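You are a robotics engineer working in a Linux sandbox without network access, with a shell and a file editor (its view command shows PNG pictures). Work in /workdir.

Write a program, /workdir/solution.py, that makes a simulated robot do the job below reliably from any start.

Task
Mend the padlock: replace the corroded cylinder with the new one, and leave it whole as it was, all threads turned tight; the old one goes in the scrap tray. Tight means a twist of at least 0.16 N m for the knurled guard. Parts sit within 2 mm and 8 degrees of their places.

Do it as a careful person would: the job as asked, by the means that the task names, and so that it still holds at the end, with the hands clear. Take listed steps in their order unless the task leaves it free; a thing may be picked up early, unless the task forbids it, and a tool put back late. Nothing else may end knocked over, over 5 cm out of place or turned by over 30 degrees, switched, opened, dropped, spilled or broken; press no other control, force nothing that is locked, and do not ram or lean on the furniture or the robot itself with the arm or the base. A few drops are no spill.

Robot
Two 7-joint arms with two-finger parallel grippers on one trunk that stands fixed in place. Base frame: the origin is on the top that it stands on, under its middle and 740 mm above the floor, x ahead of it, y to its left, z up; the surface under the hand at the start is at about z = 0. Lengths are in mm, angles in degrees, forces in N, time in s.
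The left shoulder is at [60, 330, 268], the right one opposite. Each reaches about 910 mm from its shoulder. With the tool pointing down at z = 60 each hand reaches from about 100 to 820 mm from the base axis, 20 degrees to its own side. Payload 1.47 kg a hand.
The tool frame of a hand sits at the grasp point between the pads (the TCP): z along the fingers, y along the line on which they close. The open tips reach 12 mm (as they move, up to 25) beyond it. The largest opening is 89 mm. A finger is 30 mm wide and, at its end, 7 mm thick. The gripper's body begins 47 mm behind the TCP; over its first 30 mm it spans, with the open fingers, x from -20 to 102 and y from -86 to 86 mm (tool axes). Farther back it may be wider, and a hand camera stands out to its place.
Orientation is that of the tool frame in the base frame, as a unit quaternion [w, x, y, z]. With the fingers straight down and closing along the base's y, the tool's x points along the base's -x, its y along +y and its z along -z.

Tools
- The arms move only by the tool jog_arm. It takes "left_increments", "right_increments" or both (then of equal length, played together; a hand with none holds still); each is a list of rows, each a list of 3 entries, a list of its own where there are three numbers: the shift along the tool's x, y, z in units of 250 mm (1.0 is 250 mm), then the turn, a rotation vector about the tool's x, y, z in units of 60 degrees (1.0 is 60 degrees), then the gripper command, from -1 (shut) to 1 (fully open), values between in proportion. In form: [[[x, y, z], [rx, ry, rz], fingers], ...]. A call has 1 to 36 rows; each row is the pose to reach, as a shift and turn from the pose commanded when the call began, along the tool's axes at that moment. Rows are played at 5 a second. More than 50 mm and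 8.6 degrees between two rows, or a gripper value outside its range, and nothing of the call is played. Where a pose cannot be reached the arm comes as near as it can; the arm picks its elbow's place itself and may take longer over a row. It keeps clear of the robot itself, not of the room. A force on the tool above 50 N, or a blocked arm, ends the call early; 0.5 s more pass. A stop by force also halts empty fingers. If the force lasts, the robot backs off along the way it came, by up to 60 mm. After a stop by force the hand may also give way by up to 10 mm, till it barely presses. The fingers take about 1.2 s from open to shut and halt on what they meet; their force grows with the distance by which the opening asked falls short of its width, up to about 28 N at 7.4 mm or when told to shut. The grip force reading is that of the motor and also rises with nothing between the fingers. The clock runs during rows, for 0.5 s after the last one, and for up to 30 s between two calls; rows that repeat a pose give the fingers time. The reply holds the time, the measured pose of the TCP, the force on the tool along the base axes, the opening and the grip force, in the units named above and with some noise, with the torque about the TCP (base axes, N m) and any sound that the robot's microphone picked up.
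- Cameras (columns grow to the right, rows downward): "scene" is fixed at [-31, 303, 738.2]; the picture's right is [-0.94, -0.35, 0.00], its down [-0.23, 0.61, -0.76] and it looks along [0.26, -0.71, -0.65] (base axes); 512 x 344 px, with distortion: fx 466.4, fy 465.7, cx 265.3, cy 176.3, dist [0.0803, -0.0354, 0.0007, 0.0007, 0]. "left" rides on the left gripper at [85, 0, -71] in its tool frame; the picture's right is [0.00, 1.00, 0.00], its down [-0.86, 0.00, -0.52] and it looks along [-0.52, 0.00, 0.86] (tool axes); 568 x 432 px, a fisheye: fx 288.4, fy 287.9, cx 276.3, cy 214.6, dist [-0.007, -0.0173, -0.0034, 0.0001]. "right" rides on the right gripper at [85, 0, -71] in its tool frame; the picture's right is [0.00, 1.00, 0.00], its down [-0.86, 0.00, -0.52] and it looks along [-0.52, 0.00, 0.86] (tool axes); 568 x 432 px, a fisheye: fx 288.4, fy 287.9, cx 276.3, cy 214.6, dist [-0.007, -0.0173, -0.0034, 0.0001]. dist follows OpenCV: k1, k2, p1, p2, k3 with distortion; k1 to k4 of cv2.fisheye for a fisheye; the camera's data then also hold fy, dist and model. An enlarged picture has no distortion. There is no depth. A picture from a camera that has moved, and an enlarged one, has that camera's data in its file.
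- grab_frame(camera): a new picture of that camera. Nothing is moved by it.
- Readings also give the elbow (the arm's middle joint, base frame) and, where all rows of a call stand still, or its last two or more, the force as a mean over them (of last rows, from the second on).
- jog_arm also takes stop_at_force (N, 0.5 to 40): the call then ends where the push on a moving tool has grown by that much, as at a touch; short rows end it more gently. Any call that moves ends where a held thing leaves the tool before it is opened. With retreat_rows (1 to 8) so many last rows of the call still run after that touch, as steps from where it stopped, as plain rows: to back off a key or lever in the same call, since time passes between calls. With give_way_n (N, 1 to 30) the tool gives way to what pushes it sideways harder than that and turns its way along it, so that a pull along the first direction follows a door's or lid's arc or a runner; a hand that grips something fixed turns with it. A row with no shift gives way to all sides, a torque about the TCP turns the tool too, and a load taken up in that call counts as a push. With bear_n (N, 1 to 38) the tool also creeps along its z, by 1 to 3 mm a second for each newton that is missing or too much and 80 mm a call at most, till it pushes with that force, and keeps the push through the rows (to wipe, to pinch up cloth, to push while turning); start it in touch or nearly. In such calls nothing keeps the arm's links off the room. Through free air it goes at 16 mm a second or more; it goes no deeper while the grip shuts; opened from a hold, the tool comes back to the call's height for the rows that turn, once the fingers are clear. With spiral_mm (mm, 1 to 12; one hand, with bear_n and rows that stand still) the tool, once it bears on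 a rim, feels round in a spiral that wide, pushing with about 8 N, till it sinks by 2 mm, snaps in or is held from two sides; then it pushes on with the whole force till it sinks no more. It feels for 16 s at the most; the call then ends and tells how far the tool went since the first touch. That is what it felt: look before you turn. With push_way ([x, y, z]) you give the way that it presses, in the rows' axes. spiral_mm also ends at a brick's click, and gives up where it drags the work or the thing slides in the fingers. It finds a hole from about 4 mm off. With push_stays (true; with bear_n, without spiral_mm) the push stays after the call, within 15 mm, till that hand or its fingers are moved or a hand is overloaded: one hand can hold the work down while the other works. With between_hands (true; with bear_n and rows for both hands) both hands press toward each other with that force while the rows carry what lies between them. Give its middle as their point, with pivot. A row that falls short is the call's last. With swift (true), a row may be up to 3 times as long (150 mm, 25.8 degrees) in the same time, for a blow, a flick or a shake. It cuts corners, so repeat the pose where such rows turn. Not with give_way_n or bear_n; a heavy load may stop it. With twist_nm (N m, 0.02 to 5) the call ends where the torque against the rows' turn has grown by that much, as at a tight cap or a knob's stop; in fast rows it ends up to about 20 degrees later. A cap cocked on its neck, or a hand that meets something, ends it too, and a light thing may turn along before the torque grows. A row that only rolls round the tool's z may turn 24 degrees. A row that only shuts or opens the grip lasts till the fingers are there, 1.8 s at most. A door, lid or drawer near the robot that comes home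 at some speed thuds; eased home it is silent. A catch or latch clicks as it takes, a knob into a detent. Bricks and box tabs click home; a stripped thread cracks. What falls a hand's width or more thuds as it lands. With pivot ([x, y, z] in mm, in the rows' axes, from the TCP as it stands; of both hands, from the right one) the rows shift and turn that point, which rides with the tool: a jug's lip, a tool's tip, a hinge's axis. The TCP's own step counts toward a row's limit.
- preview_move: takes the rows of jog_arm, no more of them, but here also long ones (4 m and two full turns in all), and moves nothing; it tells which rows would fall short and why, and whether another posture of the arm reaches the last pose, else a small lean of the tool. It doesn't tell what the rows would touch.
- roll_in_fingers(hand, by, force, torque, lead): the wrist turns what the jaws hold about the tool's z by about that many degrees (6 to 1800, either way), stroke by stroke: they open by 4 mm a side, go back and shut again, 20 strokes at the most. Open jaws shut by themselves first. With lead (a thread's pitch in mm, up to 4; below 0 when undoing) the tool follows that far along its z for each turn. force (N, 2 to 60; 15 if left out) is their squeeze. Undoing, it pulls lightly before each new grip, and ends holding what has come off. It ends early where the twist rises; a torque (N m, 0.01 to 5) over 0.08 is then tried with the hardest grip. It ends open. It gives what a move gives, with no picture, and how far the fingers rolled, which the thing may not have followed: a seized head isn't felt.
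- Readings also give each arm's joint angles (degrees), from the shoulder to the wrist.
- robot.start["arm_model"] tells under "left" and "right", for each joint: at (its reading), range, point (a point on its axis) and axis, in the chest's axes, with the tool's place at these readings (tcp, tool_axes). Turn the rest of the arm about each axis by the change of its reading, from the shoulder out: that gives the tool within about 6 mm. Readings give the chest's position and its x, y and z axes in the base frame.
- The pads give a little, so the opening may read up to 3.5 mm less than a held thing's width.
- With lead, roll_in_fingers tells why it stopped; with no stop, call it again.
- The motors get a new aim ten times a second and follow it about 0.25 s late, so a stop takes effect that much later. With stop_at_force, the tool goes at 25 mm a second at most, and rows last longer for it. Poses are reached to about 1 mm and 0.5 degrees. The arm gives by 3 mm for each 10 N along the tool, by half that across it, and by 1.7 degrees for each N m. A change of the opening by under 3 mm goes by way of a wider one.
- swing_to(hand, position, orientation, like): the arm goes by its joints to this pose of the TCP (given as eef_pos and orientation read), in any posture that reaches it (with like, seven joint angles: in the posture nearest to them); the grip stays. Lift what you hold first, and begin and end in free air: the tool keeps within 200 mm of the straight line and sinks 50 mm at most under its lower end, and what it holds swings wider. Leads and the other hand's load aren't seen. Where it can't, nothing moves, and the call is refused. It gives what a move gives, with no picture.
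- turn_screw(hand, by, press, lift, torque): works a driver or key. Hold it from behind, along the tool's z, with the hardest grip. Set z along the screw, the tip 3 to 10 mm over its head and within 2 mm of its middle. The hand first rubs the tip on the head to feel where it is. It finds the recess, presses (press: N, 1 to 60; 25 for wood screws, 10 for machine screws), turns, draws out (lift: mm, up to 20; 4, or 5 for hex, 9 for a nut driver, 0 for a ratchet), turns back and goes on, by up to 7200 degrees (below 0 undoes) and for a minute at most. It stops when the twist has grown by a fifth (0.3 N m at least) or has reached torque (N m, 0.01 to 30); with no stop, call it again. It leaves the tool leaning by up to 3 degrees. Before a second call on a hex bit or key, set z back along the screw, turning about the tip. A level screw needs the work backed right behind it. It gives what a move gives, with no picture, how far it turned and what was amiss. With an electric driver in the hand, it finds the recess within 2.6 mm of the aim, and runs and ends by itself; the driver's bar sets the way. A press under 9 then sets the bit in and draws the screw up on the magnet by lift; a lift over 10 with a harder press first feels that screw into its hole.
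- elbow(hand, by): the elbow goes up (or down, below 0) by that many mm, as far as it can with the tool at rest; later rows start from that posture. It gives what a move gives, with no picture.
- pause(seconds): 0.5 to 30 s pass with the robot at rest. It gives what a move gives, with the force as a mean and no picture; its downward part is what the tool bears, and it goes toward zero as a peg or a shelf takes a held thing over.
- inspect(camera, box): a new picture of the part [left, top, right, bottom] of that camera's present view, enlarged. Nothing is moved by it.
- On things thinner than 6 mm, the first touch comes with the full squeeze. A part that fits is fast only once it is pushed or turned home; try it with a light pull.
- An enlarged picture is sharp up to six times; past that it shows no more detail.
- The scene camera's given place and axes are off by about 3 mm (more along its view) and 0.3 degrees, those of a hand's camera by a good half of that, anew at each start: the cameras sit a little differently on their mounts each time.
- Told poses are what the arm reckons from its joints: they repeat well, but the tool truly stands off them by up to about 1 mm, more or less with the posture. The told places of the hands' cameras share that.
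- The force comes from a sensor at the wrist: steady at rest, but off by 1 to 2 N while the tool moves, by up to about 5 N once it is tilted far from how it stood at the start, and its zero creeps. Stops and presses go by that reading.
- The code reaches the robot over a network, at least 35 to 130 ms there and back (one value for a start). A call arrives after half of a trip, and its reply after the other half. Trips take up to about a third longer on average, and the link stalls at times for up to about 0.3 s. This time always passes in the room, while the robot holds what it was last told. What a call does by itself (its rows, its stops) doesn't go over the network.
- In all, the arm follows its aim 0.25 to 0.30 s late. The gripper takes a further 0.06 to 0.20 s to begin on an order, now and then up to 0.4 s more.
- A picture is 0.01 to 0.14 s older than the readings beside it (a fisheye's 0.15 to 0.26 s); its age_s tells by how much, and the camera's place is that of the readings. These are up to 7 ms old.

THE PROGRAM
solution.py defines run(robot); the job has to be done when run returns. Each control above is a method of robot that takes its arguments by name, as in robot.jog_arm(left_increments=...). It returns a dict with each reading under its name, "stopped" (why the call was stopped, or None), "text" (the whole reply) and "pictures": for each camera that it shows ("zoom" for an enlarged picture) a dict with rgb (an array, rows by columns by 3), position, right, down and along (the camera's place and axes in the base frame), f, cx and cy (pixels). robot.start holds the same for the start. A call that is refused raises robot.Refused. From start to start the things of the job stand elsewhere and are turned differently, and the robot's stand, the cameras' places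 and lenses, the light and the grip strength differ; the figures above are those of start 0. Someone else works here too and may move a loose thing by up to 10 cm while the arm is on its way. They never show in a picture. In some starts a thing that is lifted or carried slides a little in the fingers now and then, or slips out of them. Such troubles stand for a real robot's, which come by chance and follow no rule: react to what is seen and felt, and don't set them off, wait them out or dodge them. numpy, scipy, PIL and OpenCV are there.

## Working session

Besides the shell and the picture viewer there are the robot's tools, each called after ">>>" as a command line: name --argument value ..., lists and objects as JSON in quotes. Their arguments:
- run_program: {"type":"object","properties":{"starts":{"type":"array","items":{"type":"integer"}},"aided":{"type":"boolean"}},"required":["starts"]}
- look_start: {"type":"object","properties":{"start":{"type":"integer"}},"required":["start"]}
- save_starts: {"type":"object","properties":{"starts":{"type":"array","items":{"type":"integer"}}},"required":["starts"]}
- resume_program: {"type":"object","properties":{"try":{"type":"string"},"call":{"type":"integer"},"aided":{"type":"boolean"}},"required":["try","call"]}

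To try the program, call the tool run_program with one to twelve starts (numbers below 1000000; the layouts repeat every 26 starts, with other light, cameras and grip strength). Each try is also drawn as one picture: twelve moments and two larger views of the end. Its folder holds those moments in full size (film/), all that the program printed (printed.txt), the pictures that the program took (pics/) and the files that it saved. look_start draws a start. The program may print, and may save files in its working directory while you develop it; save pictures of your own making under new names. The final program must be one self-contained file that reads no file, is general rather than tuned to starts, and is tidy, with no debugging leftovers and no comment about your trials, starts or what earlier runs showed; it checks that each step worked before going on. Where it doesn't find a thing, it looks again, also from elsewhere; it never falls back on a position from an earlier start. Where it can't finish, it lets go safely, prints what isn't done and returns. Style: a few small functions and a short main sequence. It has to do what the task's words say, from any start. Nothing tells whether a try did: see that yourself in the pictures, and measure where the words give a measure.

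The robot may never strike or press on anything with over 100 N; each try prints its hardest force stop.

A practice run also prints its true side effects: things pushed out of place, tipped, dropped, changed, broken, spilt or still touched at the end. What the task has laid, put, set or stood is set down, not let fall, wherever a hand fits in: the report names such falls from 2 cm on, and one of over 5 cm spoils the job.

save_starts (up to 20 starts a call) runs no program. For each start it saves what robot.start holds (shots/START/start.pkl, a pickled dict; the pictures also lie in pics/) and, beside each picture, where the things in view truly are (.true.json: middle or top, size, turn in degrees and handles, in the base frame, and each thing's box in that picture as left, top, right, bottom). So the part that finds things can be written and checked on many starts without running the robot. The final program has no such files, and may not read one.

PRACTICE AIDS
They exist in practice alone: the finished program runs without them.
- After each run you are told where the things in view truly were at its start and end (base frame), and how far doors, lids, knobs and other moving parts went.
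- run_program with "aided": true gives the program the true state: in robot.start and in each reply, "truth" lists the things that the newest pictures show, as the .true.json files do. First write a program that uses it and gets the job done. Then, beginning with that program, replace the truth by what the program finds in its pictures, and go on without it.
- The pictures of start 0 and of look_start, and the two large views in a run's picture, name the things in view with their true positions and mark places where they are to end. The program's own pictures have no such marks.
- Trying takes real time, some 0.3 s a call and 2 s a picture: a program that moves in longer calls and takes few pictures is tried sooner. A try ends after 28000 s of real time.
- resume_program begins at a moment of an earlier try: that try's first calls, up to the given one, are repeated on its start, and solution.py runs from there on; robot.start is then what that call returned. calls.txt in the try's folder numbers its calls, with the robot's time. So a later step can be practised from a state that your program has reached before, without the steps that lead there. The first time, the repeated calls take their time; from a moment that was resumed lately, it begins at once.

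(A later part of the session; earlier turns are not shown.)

```bash
cd /workdir && cat dev/build.sh && wc -l src/*.py && cat src/1_shapes.py src/2_view.py
```

```text
cd /workdir; cat src/[0-9]*.py > solution.py; python3 -c "import ast;ast.parse(open('solution.py').read())"
  195 src/1_shapes.py
  133 src/2_view.py
  166 src/3_arm.py
  126 src/4_bench.py
  172 src/5_moves.py
  210 src/6_steps.py
  178 src/7_padlock.py
  138 src/8_main.py
 1318 total
"""Mend the padlock with the right arm and its hand camera.

The cover and the guard come off and are stood on free table, the corroded cylinder goes into
the scrap tray, and the new cylinder, the guard and the cover go on. Things are found by colour
and measured by fitting their outlines to enlarged pictures. Poses are 4 x 4 matrices in the
base frame, in mm and degrees.
"""
from collections import namedtuple
from itertools import product

import cv2
import numpy as np
from numpy.linalg import inv, norm
from scipy import ndimage
from scipy.spatial.transform import Rotation

SHOULDER = np.array([60.0, -330.0, 268.0])
OPEN = 89.0
PITCH = 1.5
TIGHT = 0.16
SEEN = 0.55


    """A step did not work out, and may be tried again."""


class OutOfReach(Again):
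    """The arm can take up none of the poses that would do."""


# ---------------------------------------------------------------- poses

def pose(at=(0, 0, 0), turn=(0, 0, 0)):
    """A shift and a rotation vector as a matrix."""
    matrix = np.eye(4)
    matrix[:3, :3] = Rotation.from_rotvec(turn, degrees=True).as_matrix()
    matrix[:3, 3] = at
    return matrix


def about(axis, degrees):
    return pose(turn=np.eye(3)["xyz".index(axis)] * degrees)


def up(height):
    return pose((0, 0, height))


def downward(at, yaw, lean=0.0):
    """The tool pointing down, its camera's side toward yaw; a positive lean lowers that side."""
    return pose(at) @ about("z", yaw) @ about("y", lean) @ about("x", 180)


def moved(matrix, points):
    return np.asarray(points, float) @ matrix[:3, :3].T + matrix[:3, 3]


def turn_of(matrix):
    return Rotation.from_matrix(matrix[:3, :3]).as_rotvec(degrees=True)


def heading(vector):
    return np.degrees(np.arctan2(vector[1], vector[0]))


def wrapped(degrees):
    return (degrees + 180) % 360 - 180


def apart(a, b):
    """The distance and the angle between two poses."""
    return norm(a[:3, 3] - b[:3, 3]), norm(turn_of(inv(a) @ b))


# ---------------------------------------------------------------- shapes

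def circle(radius, x=0.0, y=0.0, start=0.0, end=350.0, count=36):
    angles = np.radians(np.linspace(start, end, count))
    return np.c_[x + radius * np.cos(angles), y + radius * np.sin(angles)]


def oblong(length, width, radius):
    x, y = length / 2 - radius, width / 2 - radius
    corners = ((x, y), (-x, y), (-x, -y), (x, -y))
    return np.vstack([circle(radius, *at, 90 * k, 90 * k + 90, 4) for k, at in enumerate(corners)])


def keyhole(radius, rib):
    """The cylinder's section: a round with a rib toward +x."""
    gap, end = np.degrees(np.arcsin(rib / radius)), radius + 2.5
    tip = [[end - 0.8, -rib], [end, 0.8 - rib], [end, rib - 0.8], [end - 0.8, rib]]
    return np.vstack([circle(radius, -2.5, 0, gap, 360 - gap, 28), tip])


def dotted(starts, ends, step=1.5):
    """Evenly spaced points on line segments, and the direction at each."""
    points, ways = [], []
    for a, b in zip(np.asarray(starts, float), np.asarray(ends, float)):
        count = max(1, round(norm(b - a) / step))
        points += [a + (b - a) * (k + 0.5) / count for k in range(count)]
        ways += [(b - a) / norm(b - a)] * count
    return np.array(points), np.array(ways)


def ring(outline, z):
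    corners = np.c_[outline, np.full(len(outline), z)]
    return dotted(corners, np.roll(corners, -1, axis=0))


class Shape:
    """An upright prism with the rims of holes or bosses on its top and bottom."""

    def __init__(self, outline, bottom, top, above=(), below=()):
        self.low = np.r_[outline.min(0), bottom]
        self.high = np.r_[outline.max(0), top]
        self.top, self.bottom = ring(outline, top), ring(outline, bottom)
        self.above = [ring(*rim) for rim in above]
        self.below = [ring(*rim) for rim in below]
        self.corners = np.vstack([self.top[0], self.bottom[0]])

    def edges(self, eye):
        """Points and directions of the edges seen from eye, in the shape's own frame."""
        points, ways = self.top
        facing = np.cross(eye - points, ways)[:, 2] > 0
        faces = ((self.top, self.above, eye[2] > self.high[2]),
                 (self.bottom, self.below, eye[2] < self.low[2]))
        seen = []
        for (dots, _), rims, shown in faces:
            seen += [(dots[facing | shown], ways[facing | shown])] + rims * bool(shown)
        side = np.cross(eye, points)[:, 2] / norm(points[:, :2] - eye[:2], axis=1)
        flanks = [side.argmin(), side.argmax()]
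        seen.append(dotted(self.bottom[0][flanks], points[flanks]))
        return np.vstack([dots for dots, _ in seen]), np.vstack([way for _, way in seen])


def tip_reach(opening):
    """How far the fingertips stand beyond the TCP; they swing on links."""
    return np.sqrt(55.0 ** 2 - (opening / 2 - 8.9) ** 2) - 30.0


class Fingers:
    """The outline of the open fingers as their camera sees it, in the tool frame."""

    @staticmethod
    def edges(_eye):
        lines = np.array([[[15, 3, -1.85], [15, 6, -1.85]], [[15, 7.7, -4], [15, 7.7, -15]],
                          [[10, 0, -2], [-7, 0, -2]], [[-14.3, 0, -7], [-14.3, 0, -28]]])
        lines = lines + [0, OPEN / 2 - 0.1, tip_reach(OPEN)]
        lines = np.vstack([lines, lines * [1, -1, 1]])
        return dotted(lines[:, 0], lines[:, 1], 0.7)


def hand_boxes(opening):
    """Boxes round the links, the body, the camera, the wrist and the fingers (tool frame)."""
    pad, tip = opening / 2, tip_reach(opening)
    boxes = [[[-20, -pad - 42, -90], [20, pad + 42, tip - 50]], [[-38, -62, -150], [38, 62, -70]],
             [[20, -24, -125], [104, 24, -47]], [[-52, -52, -210], [52, 52, -150]],
             [[-95, -95, -295], [95, 95, -210]]]
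    for side, (thick, end) in product((-1, 1), ((8, 0), (13, 18), (26, 36))):
        near, far = sorted((side * pad, side * (pad + thick)))
        boxes.append([[-15, near, tip - 55], [15, far, tip - end]])
    return np.array(boxes, float)


# width: between the pads; bite: how far the fingertips reach down it; seat: its middle over the
# body's top; period: the turn after which it looks the same; turns: those at which it has a side
# to be gripped by or to lie on
Part = namedtuple("Part", "name shape colour width bite seat period turns")
KEYWAY = np.array([[-7, 0.45], [-4.6, -0.45], [-2.5, 0.45], [0, -0.4], [2.2, 0]])
CYLINDER = Shape(keyhole(7.5, 3.4), -17, 17,
                 above=[(circle(5.7, -2.5), 17),
                        (np.r_[KEYWAY + [0, 0.77], KEYWAY[::-1] - [0, 0.77]], 17.8)])
CYLINDER_TURNS = tuple(turn for turn in np.arange(0, 360, 22.5) if turn % 90 != 45)
COVER = Part("weather cover",
             Shape(oblong(64, 40, 4), -17, 17, above=[(circle(8.75), 17)],
                   below=[(oblong(60.6, 36.6, 2.5), -17)]),
             "yellow", 64, 24, 9, 180, range(0, 360, 90))
GUARD = Part("knurled guard",
             Shape(circle(16.9), -11.5, 11.5, above=[(circle(9.45), 11.5)],
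                   below=[(circle(13.6), -11.5)]),
             "dull", 34, 18, 11.5, 15, range(0, 360, 30))
OLD = Part("corroded cylinder", CYLINDER, "dull", 20, 10.5, 3, 360, CYLINDER_TURNS)
NEW = Part("new cylinder", CYLINDER, "yellow", 20, 18, 3, 360, CYLINDER_TURNS)
TRAY = Part("scrap tray",
            Shape(oblong(114, 89, 11), 13, 15, above=[(oblong(105, 80, 7.5), 15)]),
            "red", 89, 0, 0, 180, ())
TRAY_FLOOR = 4.0
BODY = Shape(oblong(60, 35.6, 3.5), -8, 0, above=[(circle(13.4), 8), (keyhole(7.95, 4), 8)])
BODY_TOP = 100.0
BODY_SCREEN = (((-29, -17, -90), (29, 17, -1)), ((-11, -11, -1), (11, 11, 7)))
# length, width and height of the cradle's plate and cheeks, the body, its spigot and its boss
BODY_BLOCKS = ((112, 62, 7), (82, 50, 66), (64, 40, 92), (60, 36, BODY_TOP), (22, 22, 108))


# ---------------------------------------------------------------- pictures

# share: how much of the outline lies on edges; dots: how many points of it are in sight
Fit = namedtuple("Fit", "at share dots")


def in_the_way(eye, points, frame, boxes):
    """Which points lie behind boxes that are given in frame."""
    start, ends = moved(inv(frame), eye), moved(inv(frame), points)
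    cuts = (np.asarray(boxes)[:, :, None] - start) / (ends - start + 1e-9)
    enter, leave = cuts.min(1).max(2), cuts.max(1).min(2)
    return ((enter < leave) & (enter < 1) & (leave > 0)).any(0)


class View:
    """A picture and its camera's pose; screens are (frame, boxes) that may hide things in it."""

    def __init__(self, picture, camera, screens=()):
        self.picture, self.screens = picture, list(screens)
        self.eye, self.axes = camera[:3, 3], camera[:3, :3].T
        self.image = cv2.GaussianBlur(16 * np.sqrt(picture["rgb"].astype("f4")), (0, 0), 0.9)

    def pixels(self, points):
        camera = self.picture
        rays = (points - self.eye) @ self.axes.T
        if camera.get("model") == "fisheye":
            off = norm(rays[..., :2], axis=-1, keepdims=True) + 1e-9
            angle = np.minimum(np.arctan2(off, rays[..., 2:]), 1.4)
            flat = rays[..., :2] / off * angle * np.polyval([*camera["dist"][::-1], 1], angle ** 2)
        else:
            flat = rays[..., :2] / np.maximum(rays[..., 2:], 1e-3)
        return flat * [camera["f"], camera.get("fy", camera["f"])] + [camera["cx"], camera["cy"]]

    def scale(self, point):
        """Pixels for each mm at this point."""
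        return self.picture["f"] / ((point - self.eye) @ self.axes[2])

    def shows(self, points):
        pixels = self.pixels(points)
        shown = ((pixels > 3) & (pixels < np.array(self.image.shape[1::-1]) - 4)).all(1)
        for frame, boxes in self.screens:
            shown &= ~in_the_way(self.eye, points, frame, boxes)
        return shown

    def outline(self, shape, at):
        """The shape's visible edge points (own frame), with their pixels and normals."""
        points, ways = shape.edges(moved(inv(at), self.eye))
        shown = self.shows(moved(at, points))
        points, ways = points[shown], ways[shown]
        pixels = self.pixels(moved(at, points))
        along = self.pixels(moved(at, points + 0.1 * ways)) - pixels
        return points, pixels, along[:, ::-1] * [1, -1] / (norm(along, axis=1)[:, None] + 1e-9)


def sample(image, pixels):
    """The image at pixels of any array shape, interpolated."""
    flat = pixels.reshape(len(pixels), -1, 2).astype("f4")
    values = cv2.remap(image, flat, None, cv2.INTER_LINEAR, borderMode=cv2.BORDER_REPLICATE)
    return values.reshape(*pixels.shape[:-1], -1)


def nearest_edges(view, pixels, normals, window):
    """Offset and strength of the best edge on each normal."""
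    steps = np.arange(-np.ceil(window) - 1, np.ceil(window) + 1.1, 0.5)
    along = normals[:, None, None, ::-1] * [1, -1] * np.arange(-2, 3)[:, None]
    probes = pixels[:, None, None] + normals[:, None, None] * steps[:, None, None] + along
    profile = sample(view.image, probes).mean(2)
    slope, steps = norm(profile[:, 2:] - profile[:, :-2], axis=2), steps[1:-1]
    best = np.clip((slope * np.exp(-(steps / window) ** 2)).argmax(1), 1, len(steps) - 2)
    before, peak, after = (slope[np.arange(len(best)), best + k] for k in (-1, 0, 1))
    bend = np.minimum(before - 2 * peak + after, -1e-6)
    return steps[best] + np.clip(0.25 * (before - after) / bend, -1, 1), peak


def scan(view, shape, guesses, offsets):
    """Each guess at the offset where its outline lies best on edges, best guess first."""
    blur = 0.45 * view.scale(guesses[0][:3, 3])
    soft = cv2.GaussianBlur(view.image, (0, 0), blur)
    gy, gx = np.array(np.gradient(soft, axis=(0, 1))) * blur
    tensor = np.dstack([(gx * gx).sum(2), 2 * (gx * gy).sum(2), (gy * gy).sum(2)])
    found = []
    for guess in guesses:
        points, _, normals = (part[::2] for part in view.outline(shape, guess))
        if len(points) < 15:
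            continue
        there = sample(tensor, view.pixels(moved(guess, points)[:, None] + offsets))
        weights = np.c_[normals[:, 0] ** 2, normals.prod(1), normals[:, 1] ** 2]
        across = np.sqrt(np.abs((there * weights[:, None]).sum(2)))
        along = np.sqrt(np.abs(there[..., 0] + there[..., 2] - across ** 2))
        score = ((across - along) / (across + along + 3)).mean(0)
        found.append((score.max(), pose(offsets[score.argmax()]) @ guess))
    return [at for _, at in sorted(found, key=lambda entry: -entry[0])]


def fit(view, shape, guess, play, frame=np.eye(4)):
    """Pull the outline onto the edges; play is the expected shift and turn along frame's axes."""
    axes, play = frame[:3, :3], np.asarray(play, float)
    scale, change = view.scale(guess[:3, 3]), np.zeros(6)

    def placed(amounts):
        shift, turn = (amounts * play).reshape(2, 3) @ axes.T
        return pose(guess[:3, 3] + shift, turn) @ pose(-guess[:3, 3]) @ guess

    for reach in (1.6, 1.2, 0.8, 0.6, 0.4, 0.4, 0.4):
        points, pixels, normals = view.outline(shape, placed(change))
        if len(points) < 30:
            return Fit(guess, 0.0, 0)
        window = max(1.5, reach * scale)
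        offsets, strength = nearest_edges(view, pixels, normals, window)
        nudged = [view.pixels(moved(placed(change + step), points)) for step in np.eye(6) / 100]
        slopes = 100 * ((nudged - pixels) * normals).sum(2)
        weights = (strength > 1.5) / (1 + (3 * offsets / window) ** 2) * 20 / len(points)
        weighted = slopes * weights / max(0.5, 0.1 * scale) ** 2
        change += np.linalg.solve(weighted @ slopes.T + np.eye(6), weighted @ offsets - change)
    _, pixels, normals = view.outline(shape, placed(change))
    offsets, strength = nearest_edges(view, pixels, normals, max(4.0, 1.2 * scale))
    on_edge = (strength > 3.5) & (abs(offsets) < max(1.0, 0.45 * scale))
    return Fit(placed(change), on_edge.mean(), len(on_edge))


def grid(reach, step, axes=np.eye(3)[:2]):
    """Offsets in the plane of two axes."""
    steps = np.arange(-reach, reach + step / 2, step)
    return np.array(list(product(steps, steps))) @ axes


def measure(view, shape, guesses, offsets, play, frame=np.eye(4)):
    """The best fit that starts from the most promising guesses."""
    fits = [fit(view, shape, at, play, frame) for at in scan(view, shape, guesses, offsets)[:6]]
    fits.append(fit(view, shape, guesses[0], play, frame))
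    return max(fits, key=lambda found: found.share)
```

```bash
cd /workdir && cat src/3_arm.py src/4_bench.py
```

```text
# ---------------------------------------------------------------- the arm

def line(a, b, step=30.0):
    """Poses on the straight way from a to b, short enough to be rows."""
    distance, angle = apart(a, b)
    count = int(max(distance / step, angle / 7.5)) + 1
    turn = turn_of(b @ inv(a))
    return [pose(a[:3, 3] + (b - a)[:3, 3] * s, turn * s) @ pose(-a[:3, 3]) @ a
            for s in np.arange(1, count + 1) / count]


def polar(tool):
    """A tool pose as radius and bearing from the shoulder, height, wrist roll and lean."""
    out = tool[:3, 3] - SHOULDER
    roll = wrapped(heading(tool[:3, 1]) + 90 - heading(out))
    return np.array([norm(out[:2]), heading(out), tool[2, 3], roll,
                     -np.degrees(np.arcsin(tool[2, 0]))])


def from_polar(radius, bearing, height, roll=0.0, lean=0.0):
    at = moved(about("z", bearing), [radius, 0, height]) + [*SHOULDER[:2], 0]
    return downward(at, bearing + roll, lean)


def arc(a, b):
    """Poses on the way from a to b that leads round the arm's own column."""
    start, end = polar(a), polar(b)
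    radial, bearing, rise, roll, lean = end - start
    length = norm([radial, np.radians(bearing) * max(start[0], end[0]), rise])
    count = int(max(length / 30, norm([bearing + roll, lean]) / 7)) + 1
    return [from_polar(*start + (end - start) * k / count) for k in range(1, count)] + [b]


def wrist_room(tool):
    """How far the wrist stays from the shoulder; the elbow cannot fold much under 125 mm."""
    out = moved(tool, [0, 0, -247]) - SHOULDER
    along = out @ tool[:3, 2]
    return np.hypot(along, norm(out - along * tool[:3, 2]) - 76)


def swing(robot, hand, tool, **options):
    x, y, z, w = Rotation.from_matrix(tool[:3, :3]).as_quat().tolist()
    return robot.swing_to(hand=hand, position=tool[:3, 3].tolist(), orientation=[w, x, y, z],
                          **options)


class Arm:
    """The right arm: its readings, its moves, its camera and the part that it holds."""

    def __init__(self, robot):
        self.robot, self.opening = robot, OPEN
        self.part = self.hold = None
        self.camera = pose((85, 0, -71), (0, -31.13, 0)) @ about("z", 90)
        self.lens = robot.grab_frame(camera="right")["pictures"]["right"]
        self.note(robot.start)

    def note(self, reply):
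        w, x, y, z = reply["right_orientation"]
        self.at = pose(reply["right_eef_pos"], Rotation.from_quat([x, y, z, w]).as_rotvec(True))
        self.force = np.array(reply.get("right_mean force", reply["right_ft_force"]))
        self.twist = reply["right_ft_torque"][2]
        self.width, self.stopped = reply["right_grip_width"], reply["stopped"]
        self.time, self.reply = reply["time_s"], reply  # DEV
        if self.part and (self.width < 12 or "left the tool" in (self.stopped or "")):
            part, self.part = self.part, None
            raise Again(f"the {part.name} slipped out of the fingers")

    def rows(self, poses):
        fingers = float(np.clip(2 * self.opening / OPEN - 1, -1, 1))
        steps = [inv(self.at) @ tool for tool in poses]
        return [[(step[:3, 3] / 250).tolist(), (turn_of(step) / 60).tolist(), fingers]
                for step in steps]

    def jog(self, poses, **options):
        """Pass through the poses; tells whether the end was reached without a stop."""
        while poses:
            poses = line(self.at, poses[0], 40) + poses[1:]
            self.note(self.robot.jog_arm(right_increments=self.rows(poses[:20]), **options))
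            if self.stopped and "as much as was asked" not in self.stopped:  # DEV
                log(self, "stop:", self.stopped[:100])  # DEV
            if self.stopped:
                return False
            poses = poses[20:]
        return True

    def go(self, tool, step=30.0, **options):
        return self.jog(line(self.at, tool, step), **options)

    def rest(self):
        self.note(self.robot.pause(seconds=0.5))

    def touch(self, depth, force=3):
        """Go down gently by this much at most; tells whether something was met."""
        return not self.go(up(-depth) @ self.at, 2, stop_at_force=force)

    def settle(self, tool):
        """Take up what the joints lag behind their aim."""
        for _ in range(4):
            distance, angle = apart(self.at, tool)
            if distance < 0.35 and angle < 0.35:
                break
            self.go(pose(0.4 * (self.at - tool)[:3, 3]) @ tool)

    def fingers(self, opening):
        self.opening = min(opening, OPEN)
        self.jog([self.at])

    def release(self, gap=14):
        self.part = None
        self.fingers(self.width + gap)

    def load(self):
        """The box round the held part in the tool frame, if there is one."""
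        if not self.part:
            return []
        corners = moved(self.hold, self.part.shape.corners)
        return [[corners.min(0), corners.max(0)]]

    def reaches(self, poses):
        rows = self.rows(poses[::-1][::len(poses) // 30 + 1][::-1])
        try:
            return "fall short" not in self.robot.preview_move(right_increments=rows)["text"]
        except self.robot.Refused:
            return False

    def view(self, picture):
        screens = [(self.at, hand_boxes(self.width)[5:])]
        return View(picture, self.at @ self.camera,
                    screens + [(self.at, [box]) for box in self.load()])

    def look(self):
        self.rest()
        return self.view(self.robot.grab_frame(camera="right")["pictures"]["right"])

    def zoom(self, point, radius):
        """An enlarged picture of a ball round the point."""
        self.rest()
        whole, size = self.view(self.lens), np.array(self.lens["rgb"].shape[1::-1])
        half = max(40, self.lens["f"] * radius / norm(point - whole.eye))
        middle = np.clip(whole.pixels(point), 0, size)
        box = np.r_[np.maximum(middle - half, 0), np.minimum(middle + half, size)].astype(int)
        picture = self.robot.inspect(camera="right", box=box.tolist())["pictures"]["zoom"]
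        if picture["along"] @ whole.axes[2] < 0.9995:  # DEV
            log(self, "RE-AIMED", box)  # DEV
        return self.view(picture)

    def calibrate(self):
        """Find how the camera sits on its mount, from where it sees the open fingers."""
        view = self.zoom(self.at[:3, 3], 57)
        view.screens.clear()
        guesses = [pose(depth * view.axes[2]) @ self.at for depth in (0, -4, 4)]
        found = measure(view, Fingers, guesses, grid(5, 0.5, view.axes[:2]), [3, 3, 3, 0, 0, 0],
                        self.at)
        if found.share > 0.8:
            self.camera = inv(found.at) @ self.at @ self.camera
        log(self, "camera", self.camera[:3, 3] - [85, 0, -71], found.share)  # DEV
        return found.share > 0.8


def log(arm, *words):  # DEV
    np.set_printoptions(suppress=True, precision=1, linewidth=200)  # DEV
    words = [f"{w[:3, 3]}{(turn_of(w) if w[2, 2] > -0.7 else turn_of(w @ about('x', 180))).round(1)}{'v' * bool(w[2, 2] <= -0.7)}" if getattr(w, "shape", 0) == (4, 4) else round(w, 2) if isinstance(w, float) else w for w in words]  # DEV
    with open("log.txt", "a") as file:  # DEV
        print(f"{arm.time:.0f}", *words, file=file)  # DEV
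# DEV
# DEV
# ---------------------------------------------------------------- the bench

CELL = 3.0
CELLS = np.dstack(np.meshgrid(np.arange(-60, 520, CELL), np.arange(-780, 30, CELL), [0],
                              indexing="ij"))
NEAR = norm(CELLS[..., :2] - [200, -330], axis=2) < 220


def log_colours(view, points):
    return np.log(sample(view.image, view.pixels(points)) ** 2 / 256 + 6)


def colours(view, height):
    """Masks over the cells, seen at this height: bare table, yellow and red."""
    points = CELLS + [0, 0, height]
    rgb = log_colours(view, points)
    tint = rgb[..., [0, 2]] - rgb[..., 1:2]
    shown = view.shows(points.reshape(-1, 3)).reshape(NEAR.shape)
    counts, *bins = np.histogram2d(*tint[NEAR & shown].T, bins=100, range=[[-1, 1]] * 2)
    peak = np.unravel_index(ndimage.gaussian_filter(counts, 1.5).argmax(), counts.shape)
    red, blue = np.moveaxis(tint - [bins[0][peak[0]] + 0.01, bins[1][peak[1]] + 0.01], 2, 0)
    tinted = shown & (abs(red + blue) < 0.17) & (abs(red - blue) < 0.22)
    usual = ndimage.gaussian_filter(rgb[..., 1] * tinted, 7) / (
        ndimage.gaussian_filter(1.0 * tinted, 7) + 1e-9)
    return {"table": tinted & (abs(rgb[..., 1] - usual) < 0.27),
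            "yellow": shown & (red - blue > 0.6) & (blue < -0.2) & (red < 0.85),
            "red": shown & (red > 0.7) & (blue > -0.15)}


def block(frame, length, width, height):
    """Points that fill a block standing on the table under frame."""
    sides = [np.linspace(-size / 2, size / 2, int(size / 8) + 2) for size in (length, width)]
    points = list(product(*sides, np.linspace(0, height, int(height / 10) + 2)))
    return moved(up(-frame[2, 3]) @ frame, points)


def within(frame, length, width):
    """The cells under a rectangle."""
    local = abs(moved(inv(frame), CELLS))
    return (local[..., 0] < length / 2) & (local[..., 1] < width / 2)


def patches(mask):
    """The connected pieces of a mask, largest first."""
    labels, _ = ndimage.label(mask)
    sizes = np.bincount(labels[mask])
    return [labels == k for k in np.argsort(-sizes)[:60] if sizes[k]]


def opened(mask, cells):
    return ndimage.binary_opening(mask, np.ones((cells, cells)))


class Bench:
    """A map of the table from several views: what is free, and how high the rest may stand."""

    def __init__(self, views, body):
        self.views = views
        self.fixed = norm(CELLS[..., :2] - SHOULDER[:2], axis=2) < 68
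        if body is not None:
            self.fixed |= within(body, 124, 74)
        bare = np.any([colours(view, 0)["table"] for view in views], axis=0)
        self.free = patches(opened(~opened(~bare, 2), 3) | self.fixed)[0] & ~self.fixed
        self.room = ndimage.distance_transform_edt(self.free) * CELL
        raised = [colours(view, 17) for view in views]
        self.votes = {name: sum(masks[name].astype(int) for masks in raised)
                      for name in ("yellow", "red")}
        self.beyond = np.cumsum(self.free[::-1], axis=0)[::-1] == 0
        self.leaflet = self.find_leaflet()
        self.loose = ~self.free & ~self.fixed & (self.leaflet == 0)
        self.obstacles = np.zeros((0, 3))

    def find_leaflet(self):
        """How far each cell lies behind the foot of the leaning leaflets."""
        x, taken = CELLS[..., 0], ~self.free & ~self.fixed
        deep = self.beyond | ndimage.binary_opening(taken, np.ones((45, 1)))
        board = deep & (x > 250) & (self.votes["yellow"] + self.votes["red"] == 0)
        foot = ndimage.median_filter(np.where(board & self.free.any(0), x, x.max()).min(0), 9)
        foot = np.where(foot > 450, ndimage.minimum_filter(foot, 17), foot)
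        return np.maximum(x - foot + CELL, 0) * taken

    def blobs(self, part):
        """Middles of the patches that could be this part."""
        if part.colour == "dull":
            coloured = self.votes["yellow"] + self.votes["red"] > 1
            mask = opened(self.loose & ~coloured, 3 if part is GUARD else 2)
        else:
            mask = self.loose & (self.votes[part.colour] > 0)
        area = np.prod((part.shape.high - part.shape.low)[:2]) / CELL ** 2
        return [CELLS[patch].mean(0) for patch in patches(mask)
                if area / 6 < patch.sum() < area * 5]

    def taken_by(self, part, at):
        """The cells round a part, and those that it hides in the nearest view."""
        eye = min((view.eye for view in self.views), key=lambda eye: norm(eye - at[:3, 3]))
        box = [part.shape.low - 5, part.shape.high + 5]
        hidden = in_the_way(eye, CELLS.reshape(-1, 3), at, [box]).reshape(NEAR.shape)
        return hidden | (norm(CELLS[..., :2] - at[:2, 3], axis=2) < norm(part.shape.high) + 8)

    def set_obstacles(self, solids, spared=False):
        """Points on all that the hand must not meet: the solids, and the cells not spared."""
        heights = np.where(spared, 0, 1.4 * self.leaflet + 36.0 * self.loose)
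        tops = np.dstack([CELLS[..., :2], np.minimum(heights, 270)])[::2, ::2]
        tops = tops[tops[..., 2] > 0]
        self.obstacles = np.vstack([tops, tops[tops[:, 2] == 36] - [0, 0, 18], *solids])

    def clearance(self, tool, opening, load=()):
        """The least distance from the hand, and the boxes of its load, to an obstacle."""
        points = self.obstacles[self.obstacles[:, 2] > tool[2, 3] - 100]
        points = points[norm(points[:, :2] - tool[:2, 3], axis=1) < 300]
        return gap_to(points, tool, [*hand_boxes(opening), *load])


def gap_to(points, frame, boxes):
    """The least distance, up to 40 mm, from the points to boxes that are given in frame."""
    points, boxes = moved(inv(frame), points), np.array(boxes)[:, :, None]
    gaps = np.maximum(np.maximum(boxes[:, 0] - points, points - boxes[:, 1]), 0)
    return np.sqrt((gaps ** 2).sum(2).min(initial=1600.0))


def over_table(tool, opening):
    """The height of the hand's lowest corner."""
    corners = [corner for box in hand_boxes(opening) for corner in product(*box.T)]
    return moved(tool, corners)[:, 2].min()
```

```bash
cd /workdir && cat src/5_moves.py src/6_steps.py
```

```text
# ---------------------------------------------------------------- getting about and finding

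# the shifts and turns by which a pose may differ from its guess
RESTING = [3, 3, 0.4, 0.15, 0.15, 8]
SEATED = [2, 2, 0.4, 0.3, 0.3, 2]
HELD = [2, 0.3, 2, 0.5, 4, 3]
SURVEYS = ((-50, 0, 50), (-85, -25, 25, 80))


class Job:
    """What is known so far: the table's map, the padlock, what is on it and where the rest is."""

    def __init__(self, robot):
        self.arm = Arm(robot)
        self.bench = self.body = self.stroke_ends = None
        self.places, self.mounted = {}, [OLD, GUARD, COVER]

    def seat(self, part):
        return self.body @ up(part.seat)

    def map_obstacles(self, spared=False):
        solids = [block(pose(SHOULDER), 70, 70, 330), block(pose(SHOULDER), 100, 100, 20)]
        if self.body is not None:
            solids += [block(self.body, *size) for size in BODY_BLOCKS]
            solids += [moved(self.seat(part), part.shape.corners) for part in self.mounted]
        self.bench.set_obstacles(solids, spared)


def route(job, goal, beyond=()):
    """The lowest clear way to the goal, if the arm can go it and on to the poses beyond."""
    arm = job.arm
    low = min(arm.at[2, 3], goal[2, 3])
    for height in [low] + [z for z in (115, 150, 185, 230, 280, 330) if z > low + 10]:
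        start, end = (up(max(0, height - tool[2, 3])) @ tool for tool in (arm.at, goal))
        across = arc(start, end)
        if job.bench and any(job.bench.clearance(tool, arm.width, arm.load()) < 18
                             for tool in across):
            continue
        way = line(arm.at, start) + [start] + across + [end] + line(end, goal)
        if arm.reaches(way + list(beyond)):
            return way
    return None


def travel(job, goal, way=None):
    arm, way = job.arm, way or route(job, goal)
    if not way:
        raise Again("there is no clear way for the arm")
    if arm.jog(way) and apart(arm.at, goal)[0] > 3:
        arm.go(goal)
    if apart(arm.at, goal)[0] > 3:
        log(arm, "short", arm.at, goal, arm.stopped)  # DEV
        raise Again("the arm did not get to its goal")


def strain(job, tool, opening):
    """How awkward a pose is for the hand and the arm; infinite where it will not do."""
    room, roll = wrist_room(tool), abs(polar(tool)[3])
    if room < 85 or roll > 170 or over_table(tool, opening) < 1.5:
        return np.inf
    clearance = min(job.bench.clearance(up(z) @ tool, opening) for z in (0, 25))
    if clearance < 4:
        return np.inf
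    return max(0, 16 - clearance) * 1.5 + max(0, 140 - room) / 5 + max(0, roll - 45) / 20


def approach(job, options, rise):
    """Go to hover over the cheapest of the (cost, tool pose) options that the arm can reach."""
    options = sorted((option for option in options if option[0] < np.inf), key=lambda o: o[0])
    for cost, tool in options[:60]:
        way = route(job, up(rise) @ tool, [up(rise / 2) @ tool, tool])
        log(job.arm, "option", len(options), cost, tool, polar(tool), wrist_room(tool), bool(way))  # DEV
        if way:
            travel(job, up(rise) @ tool, way)
            return tool
    raise OutOfReach("there is no pose that the arm can reach")


def survey(job, bearings=SURVEYS[0]):
    """Map the table from above, from several sides."""
    arm, views = job.arm, []
    for bearing in sorted(bearings, reverse=bool(polar(arm.at)[1] > 0)):
        travel(job, from_polar(200, bearing, 330))
        views.append(arm.look())
    job.bench = Bench(views, job.body)
    job.map_obstacles()


def resting(part, at):
    """The pose, raised or lowered till the part just touches the table."""
    return up(-moved(at, part.shape.corners)[:, 2].min()) @ at


def stances(part, spot):
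    """The ways in which the part can stand or lie at a spot, but for turning it end for end."""
    step, place = 12 if part.shape is CYLINDER else 6, pose((*spot[:2], 0))
    lying = [resting(part, about("x", 90) @ about("z", turn)) for turn in part.turns
             if turn < part.period]
    return ([place @ about("z", yaw) @ up(part.shape.high[2])
             for yaw in range(0, part.period, step)]
            + [place @ about("z", yaw) @ at for at in lying for yaw in range(0, 180, step)])


def twins(part, at):
    """The poses that look the same as this one."""
    return [at @ about("z", yaw) for yaw in range(0, 360, part.period)]


def lies(at):
    return abs(at[2, 2]) < 0.5


def is_brass(view, at):
    """Whether the cylinder seen at this pose has the colour of new brass."""
    points = moved(at, list(product((-5, -2.5, 0), (-2.5, 0, 2.5), range(-14, 15, 2))))
    rgb = log_colours(view, points)[view.shows(points)]
    return len(rgb) > 0 and np.median(rgb[:, 1] - rgb[:, 2]) > 0.47


def look_for(job, part, guesses, reach, play=RESTING):
    """Fit a resting part, either end up, to a picture taken from where the hand is."""
    view = job.arm.zoom(guesses[0][:3, 3], norm(part.shape.high) + reach)
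    if job.body is not None:
        view.screens.append((job.body, BODY_SCREEN))
    found = measure(view, part.shape, guesses, grid(reach, 1.0), play)
    other = fit(view, part.shape, found.at @ about("x", 180), play)
    log(job.arm, "see", part.name, found.at, found.share, found.dots, "flipped", other.share, other.dots)  # DEV
    if part.shape is CYLINDER and is_brass(view, found.at) != (part is NEW):
        log(job.arm, "wrong colour")  # DEV
        return Fit(found.at, 0.0, 0)
    flipped = other.dots * (other.share - 0.35) > found.dots * (found.share - 0.35) + 3
    return other if flipped else found


def see(job, part, guesses, reach=6):
    """The pose of a part that has to be near the guesses."""
    found = look_for(job, part, guesses, reach)
    if found.share < SEEN:
        raise Again(f"the {part.name} is not where it was expected")
    return found.at


def look_closer(job, part, at):
    """Look again from near by; at a lying part along its axis, to tell its top from its bottom."""
    bearing = polar(at)[1]
    yaws = heading(at[:3, 2]) + np.array([0, 180]) if lies(at) else bearing + np.array([0, 45, -45])
    views = [pose(at[:3, 3]) @ about("z", yaw) @ downward((60 * lies(at), 0, z), 0)
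             for yaw in yaws for z in (130, 190, 270)]
    options = [(strain(job, tool, OPEN) + tool[2, 3] / 20, tool) for tool in views]
    approach(job, options + [(100, job.arm.at)], 0)
    return look_for(job, part, [at] + stances(part, at[:3, 3]), 6)


def find(job, part):
    """Look for a part on the table, nearest to its last place first."""
    for bearings in SURVEYS:
        survey(job, bearings)
        last = job.places.get(part, job.body)[:3, 3]
        for spot in sorted(job.bench.blobs(part), key=lambda spot: norm(spot - last))[:6]:
            radius, bearing = polar(pose(spot))[:2]
            views = [from_polar(max(200, radius - back), np.clip(bearing, -limit, limit), 280)
                     for limit in (95, 60) for back in (30, 100, radius)]
            approach(job, enumerate(views), 0)
            found = look_for(job, part, stances(part, spot), 14)
            if found.share > 0.35 and (found.share < 0.68 or lies(found.at)):
                found = look_closer(job, part, found.at)
            if found.share > SEEN:
                job.places[part] = found.at
                return found.at
    raise Again(f"the {part.name} was not found")


# ---------------------------------------------------------------- taking and setting down

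def plain_grip(part):
    """The tool's pose in the part's frame for fitting it: upright, closing along its x."""
    return downward((0, 0, part.shape.high[2] - part.bite + tip_reach(part.width)), 90)


def span(part, hold):
    """The held part's least and greatest y in the tool frame."""
    across = moved(hold, part.shape.corners)[:, 1]
    return across.min(), across.max()


def put_downs(part, hold):
    """Tool poses that rest the held part on the table, each with the quarter turns that the part
    then still lacks to stand upright."""
    upright = np.degrees(np.arctan2(-hold[0, 2], -hold[2, 2]))
    for quarters in (0, 1, -1, 2):
        lean = wrapped(upright + 90 * quarters)
        if -66 < lean < 38:
            at = downward((0, 0, 0), 0, lean) @ hold
            yield abs(quarters), resting(part, pose(-at[:3, 3]) @ at) @ inv(hold)


def deep_grips(part, at):
    """Tool poses to take a resting part by, each with a cost: least for the plain grip, then for
    those that let the part be stood upright."""
    if at[2, 2] > 0.5:
        yield from ((0, twin @ plain_grip(part)) for twin in twins(part, at))
    if lies(at):
        yaws = heading(at[:3, 2]) + np.array([0, 180])
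    else:
        yaws = heading(at[:3, 0]) + 90 + np.array(part.turns)
    for yaw, lean in product(yaws, (0, 8, -8, 15, -15, 22, 30, -30, -37, -45, -60)):
        tool = downward(at[:3, 3], yaw, lean)
        low, high = span(part, inv(tool) @ at)
        tool = tool @ pose((0, (low + high) / 2, 5 - tip_reach(high - low)))
        tool = up(max(0, 3 - over_table(tool, 20))) @ tool
        quarters, put = min(put_downs(part, inv(tool) @ at), key=lambda option: option[0])
        tool = tool @ inv(put) @ up(max(0, 3 - over_table(put, 20))) @ put
        yield 10 + abs(lean) / 6 + 30 * quarters * (part is not OLD), tool


def grips(part, at):
    """The deep grips, and for tight places the same higher up on a part that is tall enough."""
    options = list(deep_grips(part, at))
    if at[2, 3] > 14:
        options += [(cost + 8, up(7) @ tool) for cost, tool in options]
    return options


def grasp(arm, part, at, tool):
    """Go down over the part with the fingers already open, and shut them on it."""
    low, high = span(part, inv(tool) @ at)
    if not arm.go(tool, 5, stop_at_force=5):
        raise Again(f"the fingers met something on the way to the {part.name}")
    arm.settle(tool)
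    arm.fingers(0)
    log(arm, "grasp", part.name, arm.at, arm.width, high - low, arm.force, arm.reply["right_grasp_force"])  # DEV
    if abs(arm.width - (high - low)) > 6 or arm.width < 12:
        raise Again(f"the fingers missed the {part.name}")
    arm.part, arm.hold = part, inv(arm.at) @ at
    arm.hold[1, 3] -= sum(span(part, arm.hold)) / 2


def check_hold(arm):
    """Measure how the part now sits in the fingers; tells whether it was seen there."""
    part = arm.part
    view = arm.zoom(moved(arm.at, arm.hold[:3, 3]), norm(part.shape.high) + 10)
    del view.screens[1:]
    middle = pose(arm.hold[:3, 3])
    guesses = [arm.at @ middle @ about("y", tip) @ inv(middle) @ arm.hold
               for tip in sorted(range(-24, 25, 4), key=abs)]
    found = measure(view, part.shape, guesses, grid(14, 0.8, arm.at[:3, [0, 2]].T), HELD, arm.at)
    log(arm, "hold", part.name, inv(arm.at) @ found.at, "change", inv(guesses[0]) @ found.at, found.share, arm.width)  # DEV
    if found.share > SEEN:
        arm.hold = inv(arm.at) @ found.at
    return found.share > SEEN


def holds_plainly(arm):
    """Whether the part sits in the fingers so that it can be fitted."""
    for twin in twins(arm.part, arm.hold):
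        error = twin @ plain_grip(arm.part)
        if norm(error[:2, 3]) < 5 and norm(turn_of(error)) < 9:
            arm.hold = twin
            return True
    return False


def priced_grips(job, part, at):
    opening = min(part.width + 20, OPEN)
    return [(cost + strain(job, tool, opening), tool) for cost, tool in grips(part, at)]


def pushes(job, part, at):
    """Tool poses from which and to which the shut fingertips push a part, each pair with its
    cost: least where the part ends in the open and can be gripped."""
    bulk = moved(at, list(product(*np.linspace(part.shape.low, part.shape.high, 5).T)))
    for way in np.c_[circle(1, end=330, count=12), np.zeros(12)]:
        goal = pose(42 * way) @ at
        room = norm(job.bench.obstacles[:, :2] - goal[:2, 3], axis=1).min()
        cost = min(90, *(price for price, _ in priced_grips(job, part, goal))) - min(room, 70)
        for roll, lean in product(range(-180, 180, 30), (0, 20, 35, -45)):
            tool = downward(at[:3, 3], polar(at)[1] + roll, lean) @ up(-tip_reach(0))
            tool = up(3 - over_table(tool, 0)) @ tool
            while gap_to(bulk, tool, hand_boxes(0)) < 4:
                tool = pose(-4 * way) @ tool
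            end = pose(52 * way) @ tool
            yield cost + strain(job, tool, 0) + strain(job, end, 0), tool, end


def nudge(job, part, at):
    """Push a part that no grip can get at toward more open table."""
    arm, options = job.arm, list(pushes(job, part, at))
    arm.fingers(0)
    start = approach(job, [option[:2] for option in options], 50)
    if arm.go(start, 5, stop_at_force=5):
        arm.go(next(end for _, tool, end in options if tool is start), 3, stop_at_force=5)
        arm.go(line(arm.at, start, 4)[0])
    log(arm, "nudged", start, arm.at, arm.stopped)  # DEV
    arm.go(up(50) @ arm.at)


def pick_up(job, part, at):
    """Take the part from the table, after a last look from just above it."""
    arm = job.arm
    arm.fingers(part.width + 20)
    job.map_obstacles(job.bench.taken_by(part, at))
    for _ in range(4):
        try:
            tool = approach(job, priced_grips(job, part, at), 50)
        except OutOfReach:
            nudge(job, part, at)
            raise
        seen = see(job, part, [at] + stances(part, at[:3, 3]))
        at, planned = min(twins(part, seen), key=lambda twin: apart(twin, at)[1]), at
        if apart(at, planned)[1] < 12:
            tool = min((grip for _, grip in grips(part, at)),
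                       key=lambda grip: sum(apart(pose((planned - at)[:3, 3]) @ grip, tool)))
            arm.go(up(45) @ tool)
            grasp(arm, part, at, tool)
            arm.go(up(40) @ arm.at)
            check_hold(arm)
            return
    raise Again(f"it is not clear how the {part.name} rests")


def set_down(arm, tool):
    """From above this tool pose, lower the held part till it is borne, and let go."""
    part, at = arm.part, tool @ arm.hold
    check_hold(arm)
    if apart(at @ inv(arm.hold), tool)[1] > 6:
        raise Again(f"the {part.name} has tipped in the fingers")
    arm.go(up(12) @ at @ inv(arm.hold), 5, stop_at_force=4)
    touched = arm.touch(22)
    check_hold(arm)
    lowest, floor = (moved(place, part.shape.corners)[:, 2].min()
                     for place in (arm.at @ arm.hold, at))
    log(arm, "set down", part.name, arm.at @ arm.hold, touched, lowest - floor)  # DEV
    if not touched or abs(lowest - floor) > 3.5:
        raise Again(f"the place for the {part.name} is not as it was seen")
    arm.release()
    arm.go(up(50) @ arm.at)


def free_spots(job, part):
    """Spots on the table with room for the part and the hand, best first, each with its cost;
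    the way to the new cylinder is kept open."""
    bench = job.bench
    costs = norm(CELLS - job.body[:3, 3], axis=2) / 20 - np.minimum(bench.room, 80) / 3
    for spot in bench.blobs(NEW) if part is not NEW else ():
        costs += np.maximum(200 - norm(CELLS - spot, axis=2), 0) / 8
    radius = norm(CELLS[..., :2] - SHOULDER[:2], axis=2)
    costs[(bench.room < part.width / 2 + 18) | (radius < 205)] = np.inf
    spots = zip(costs[::8, ::8].flat, CELLS[::8, ::8].reshape(-1, 3))
    return sorted(spots, key=lambda spot: spot[0])[:60]


def stand_aside(job):
    """Set the held part on free table, as upright as can be and ready for the next grip."""
    arm, part = job.arm, job.arm.part
    opening, options = min(part.width + 20, OPEN), []
    for quarters, put in put_downs(part, arm.hold):
        nexts = sorted(deep_grips(part, put @ arm.hold), key=lambda grip: grip[0])[:2]
        for (cost, spot), roll in product(free_spots(job, part), range(-135, 136, 45)):
            place = pose(spot, (0, 0, heading(spot - SHOULDER) + roll))
            cost += 60 * quarters + abs(roll) / 45 + strain(job, place @ put, opening)
            if cost < np.inf:
                cost += min(40, *(price + strain(job, place @ grip, opening)
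                                  for price, grip in nexts))
            options.append((cost, place @ put))
    tool = approach(job, options, 45)
    job.places[part] = tool @ arm.hold
    set_down(arm, tool)


def fetch(job, part):
    """Take the part from the table by the plain grip, standing it elsewhere first if need be."""
    if job.arm.part:
        survey(job)
    for _ in range(6):
        if job.arm.part:
            stand_aside(job)
        pick_up(job, part, find(job, part))
        if holds_plainly(job.arm):
            return
    raise Again(f"there is no good grip on the {part.name}")
```

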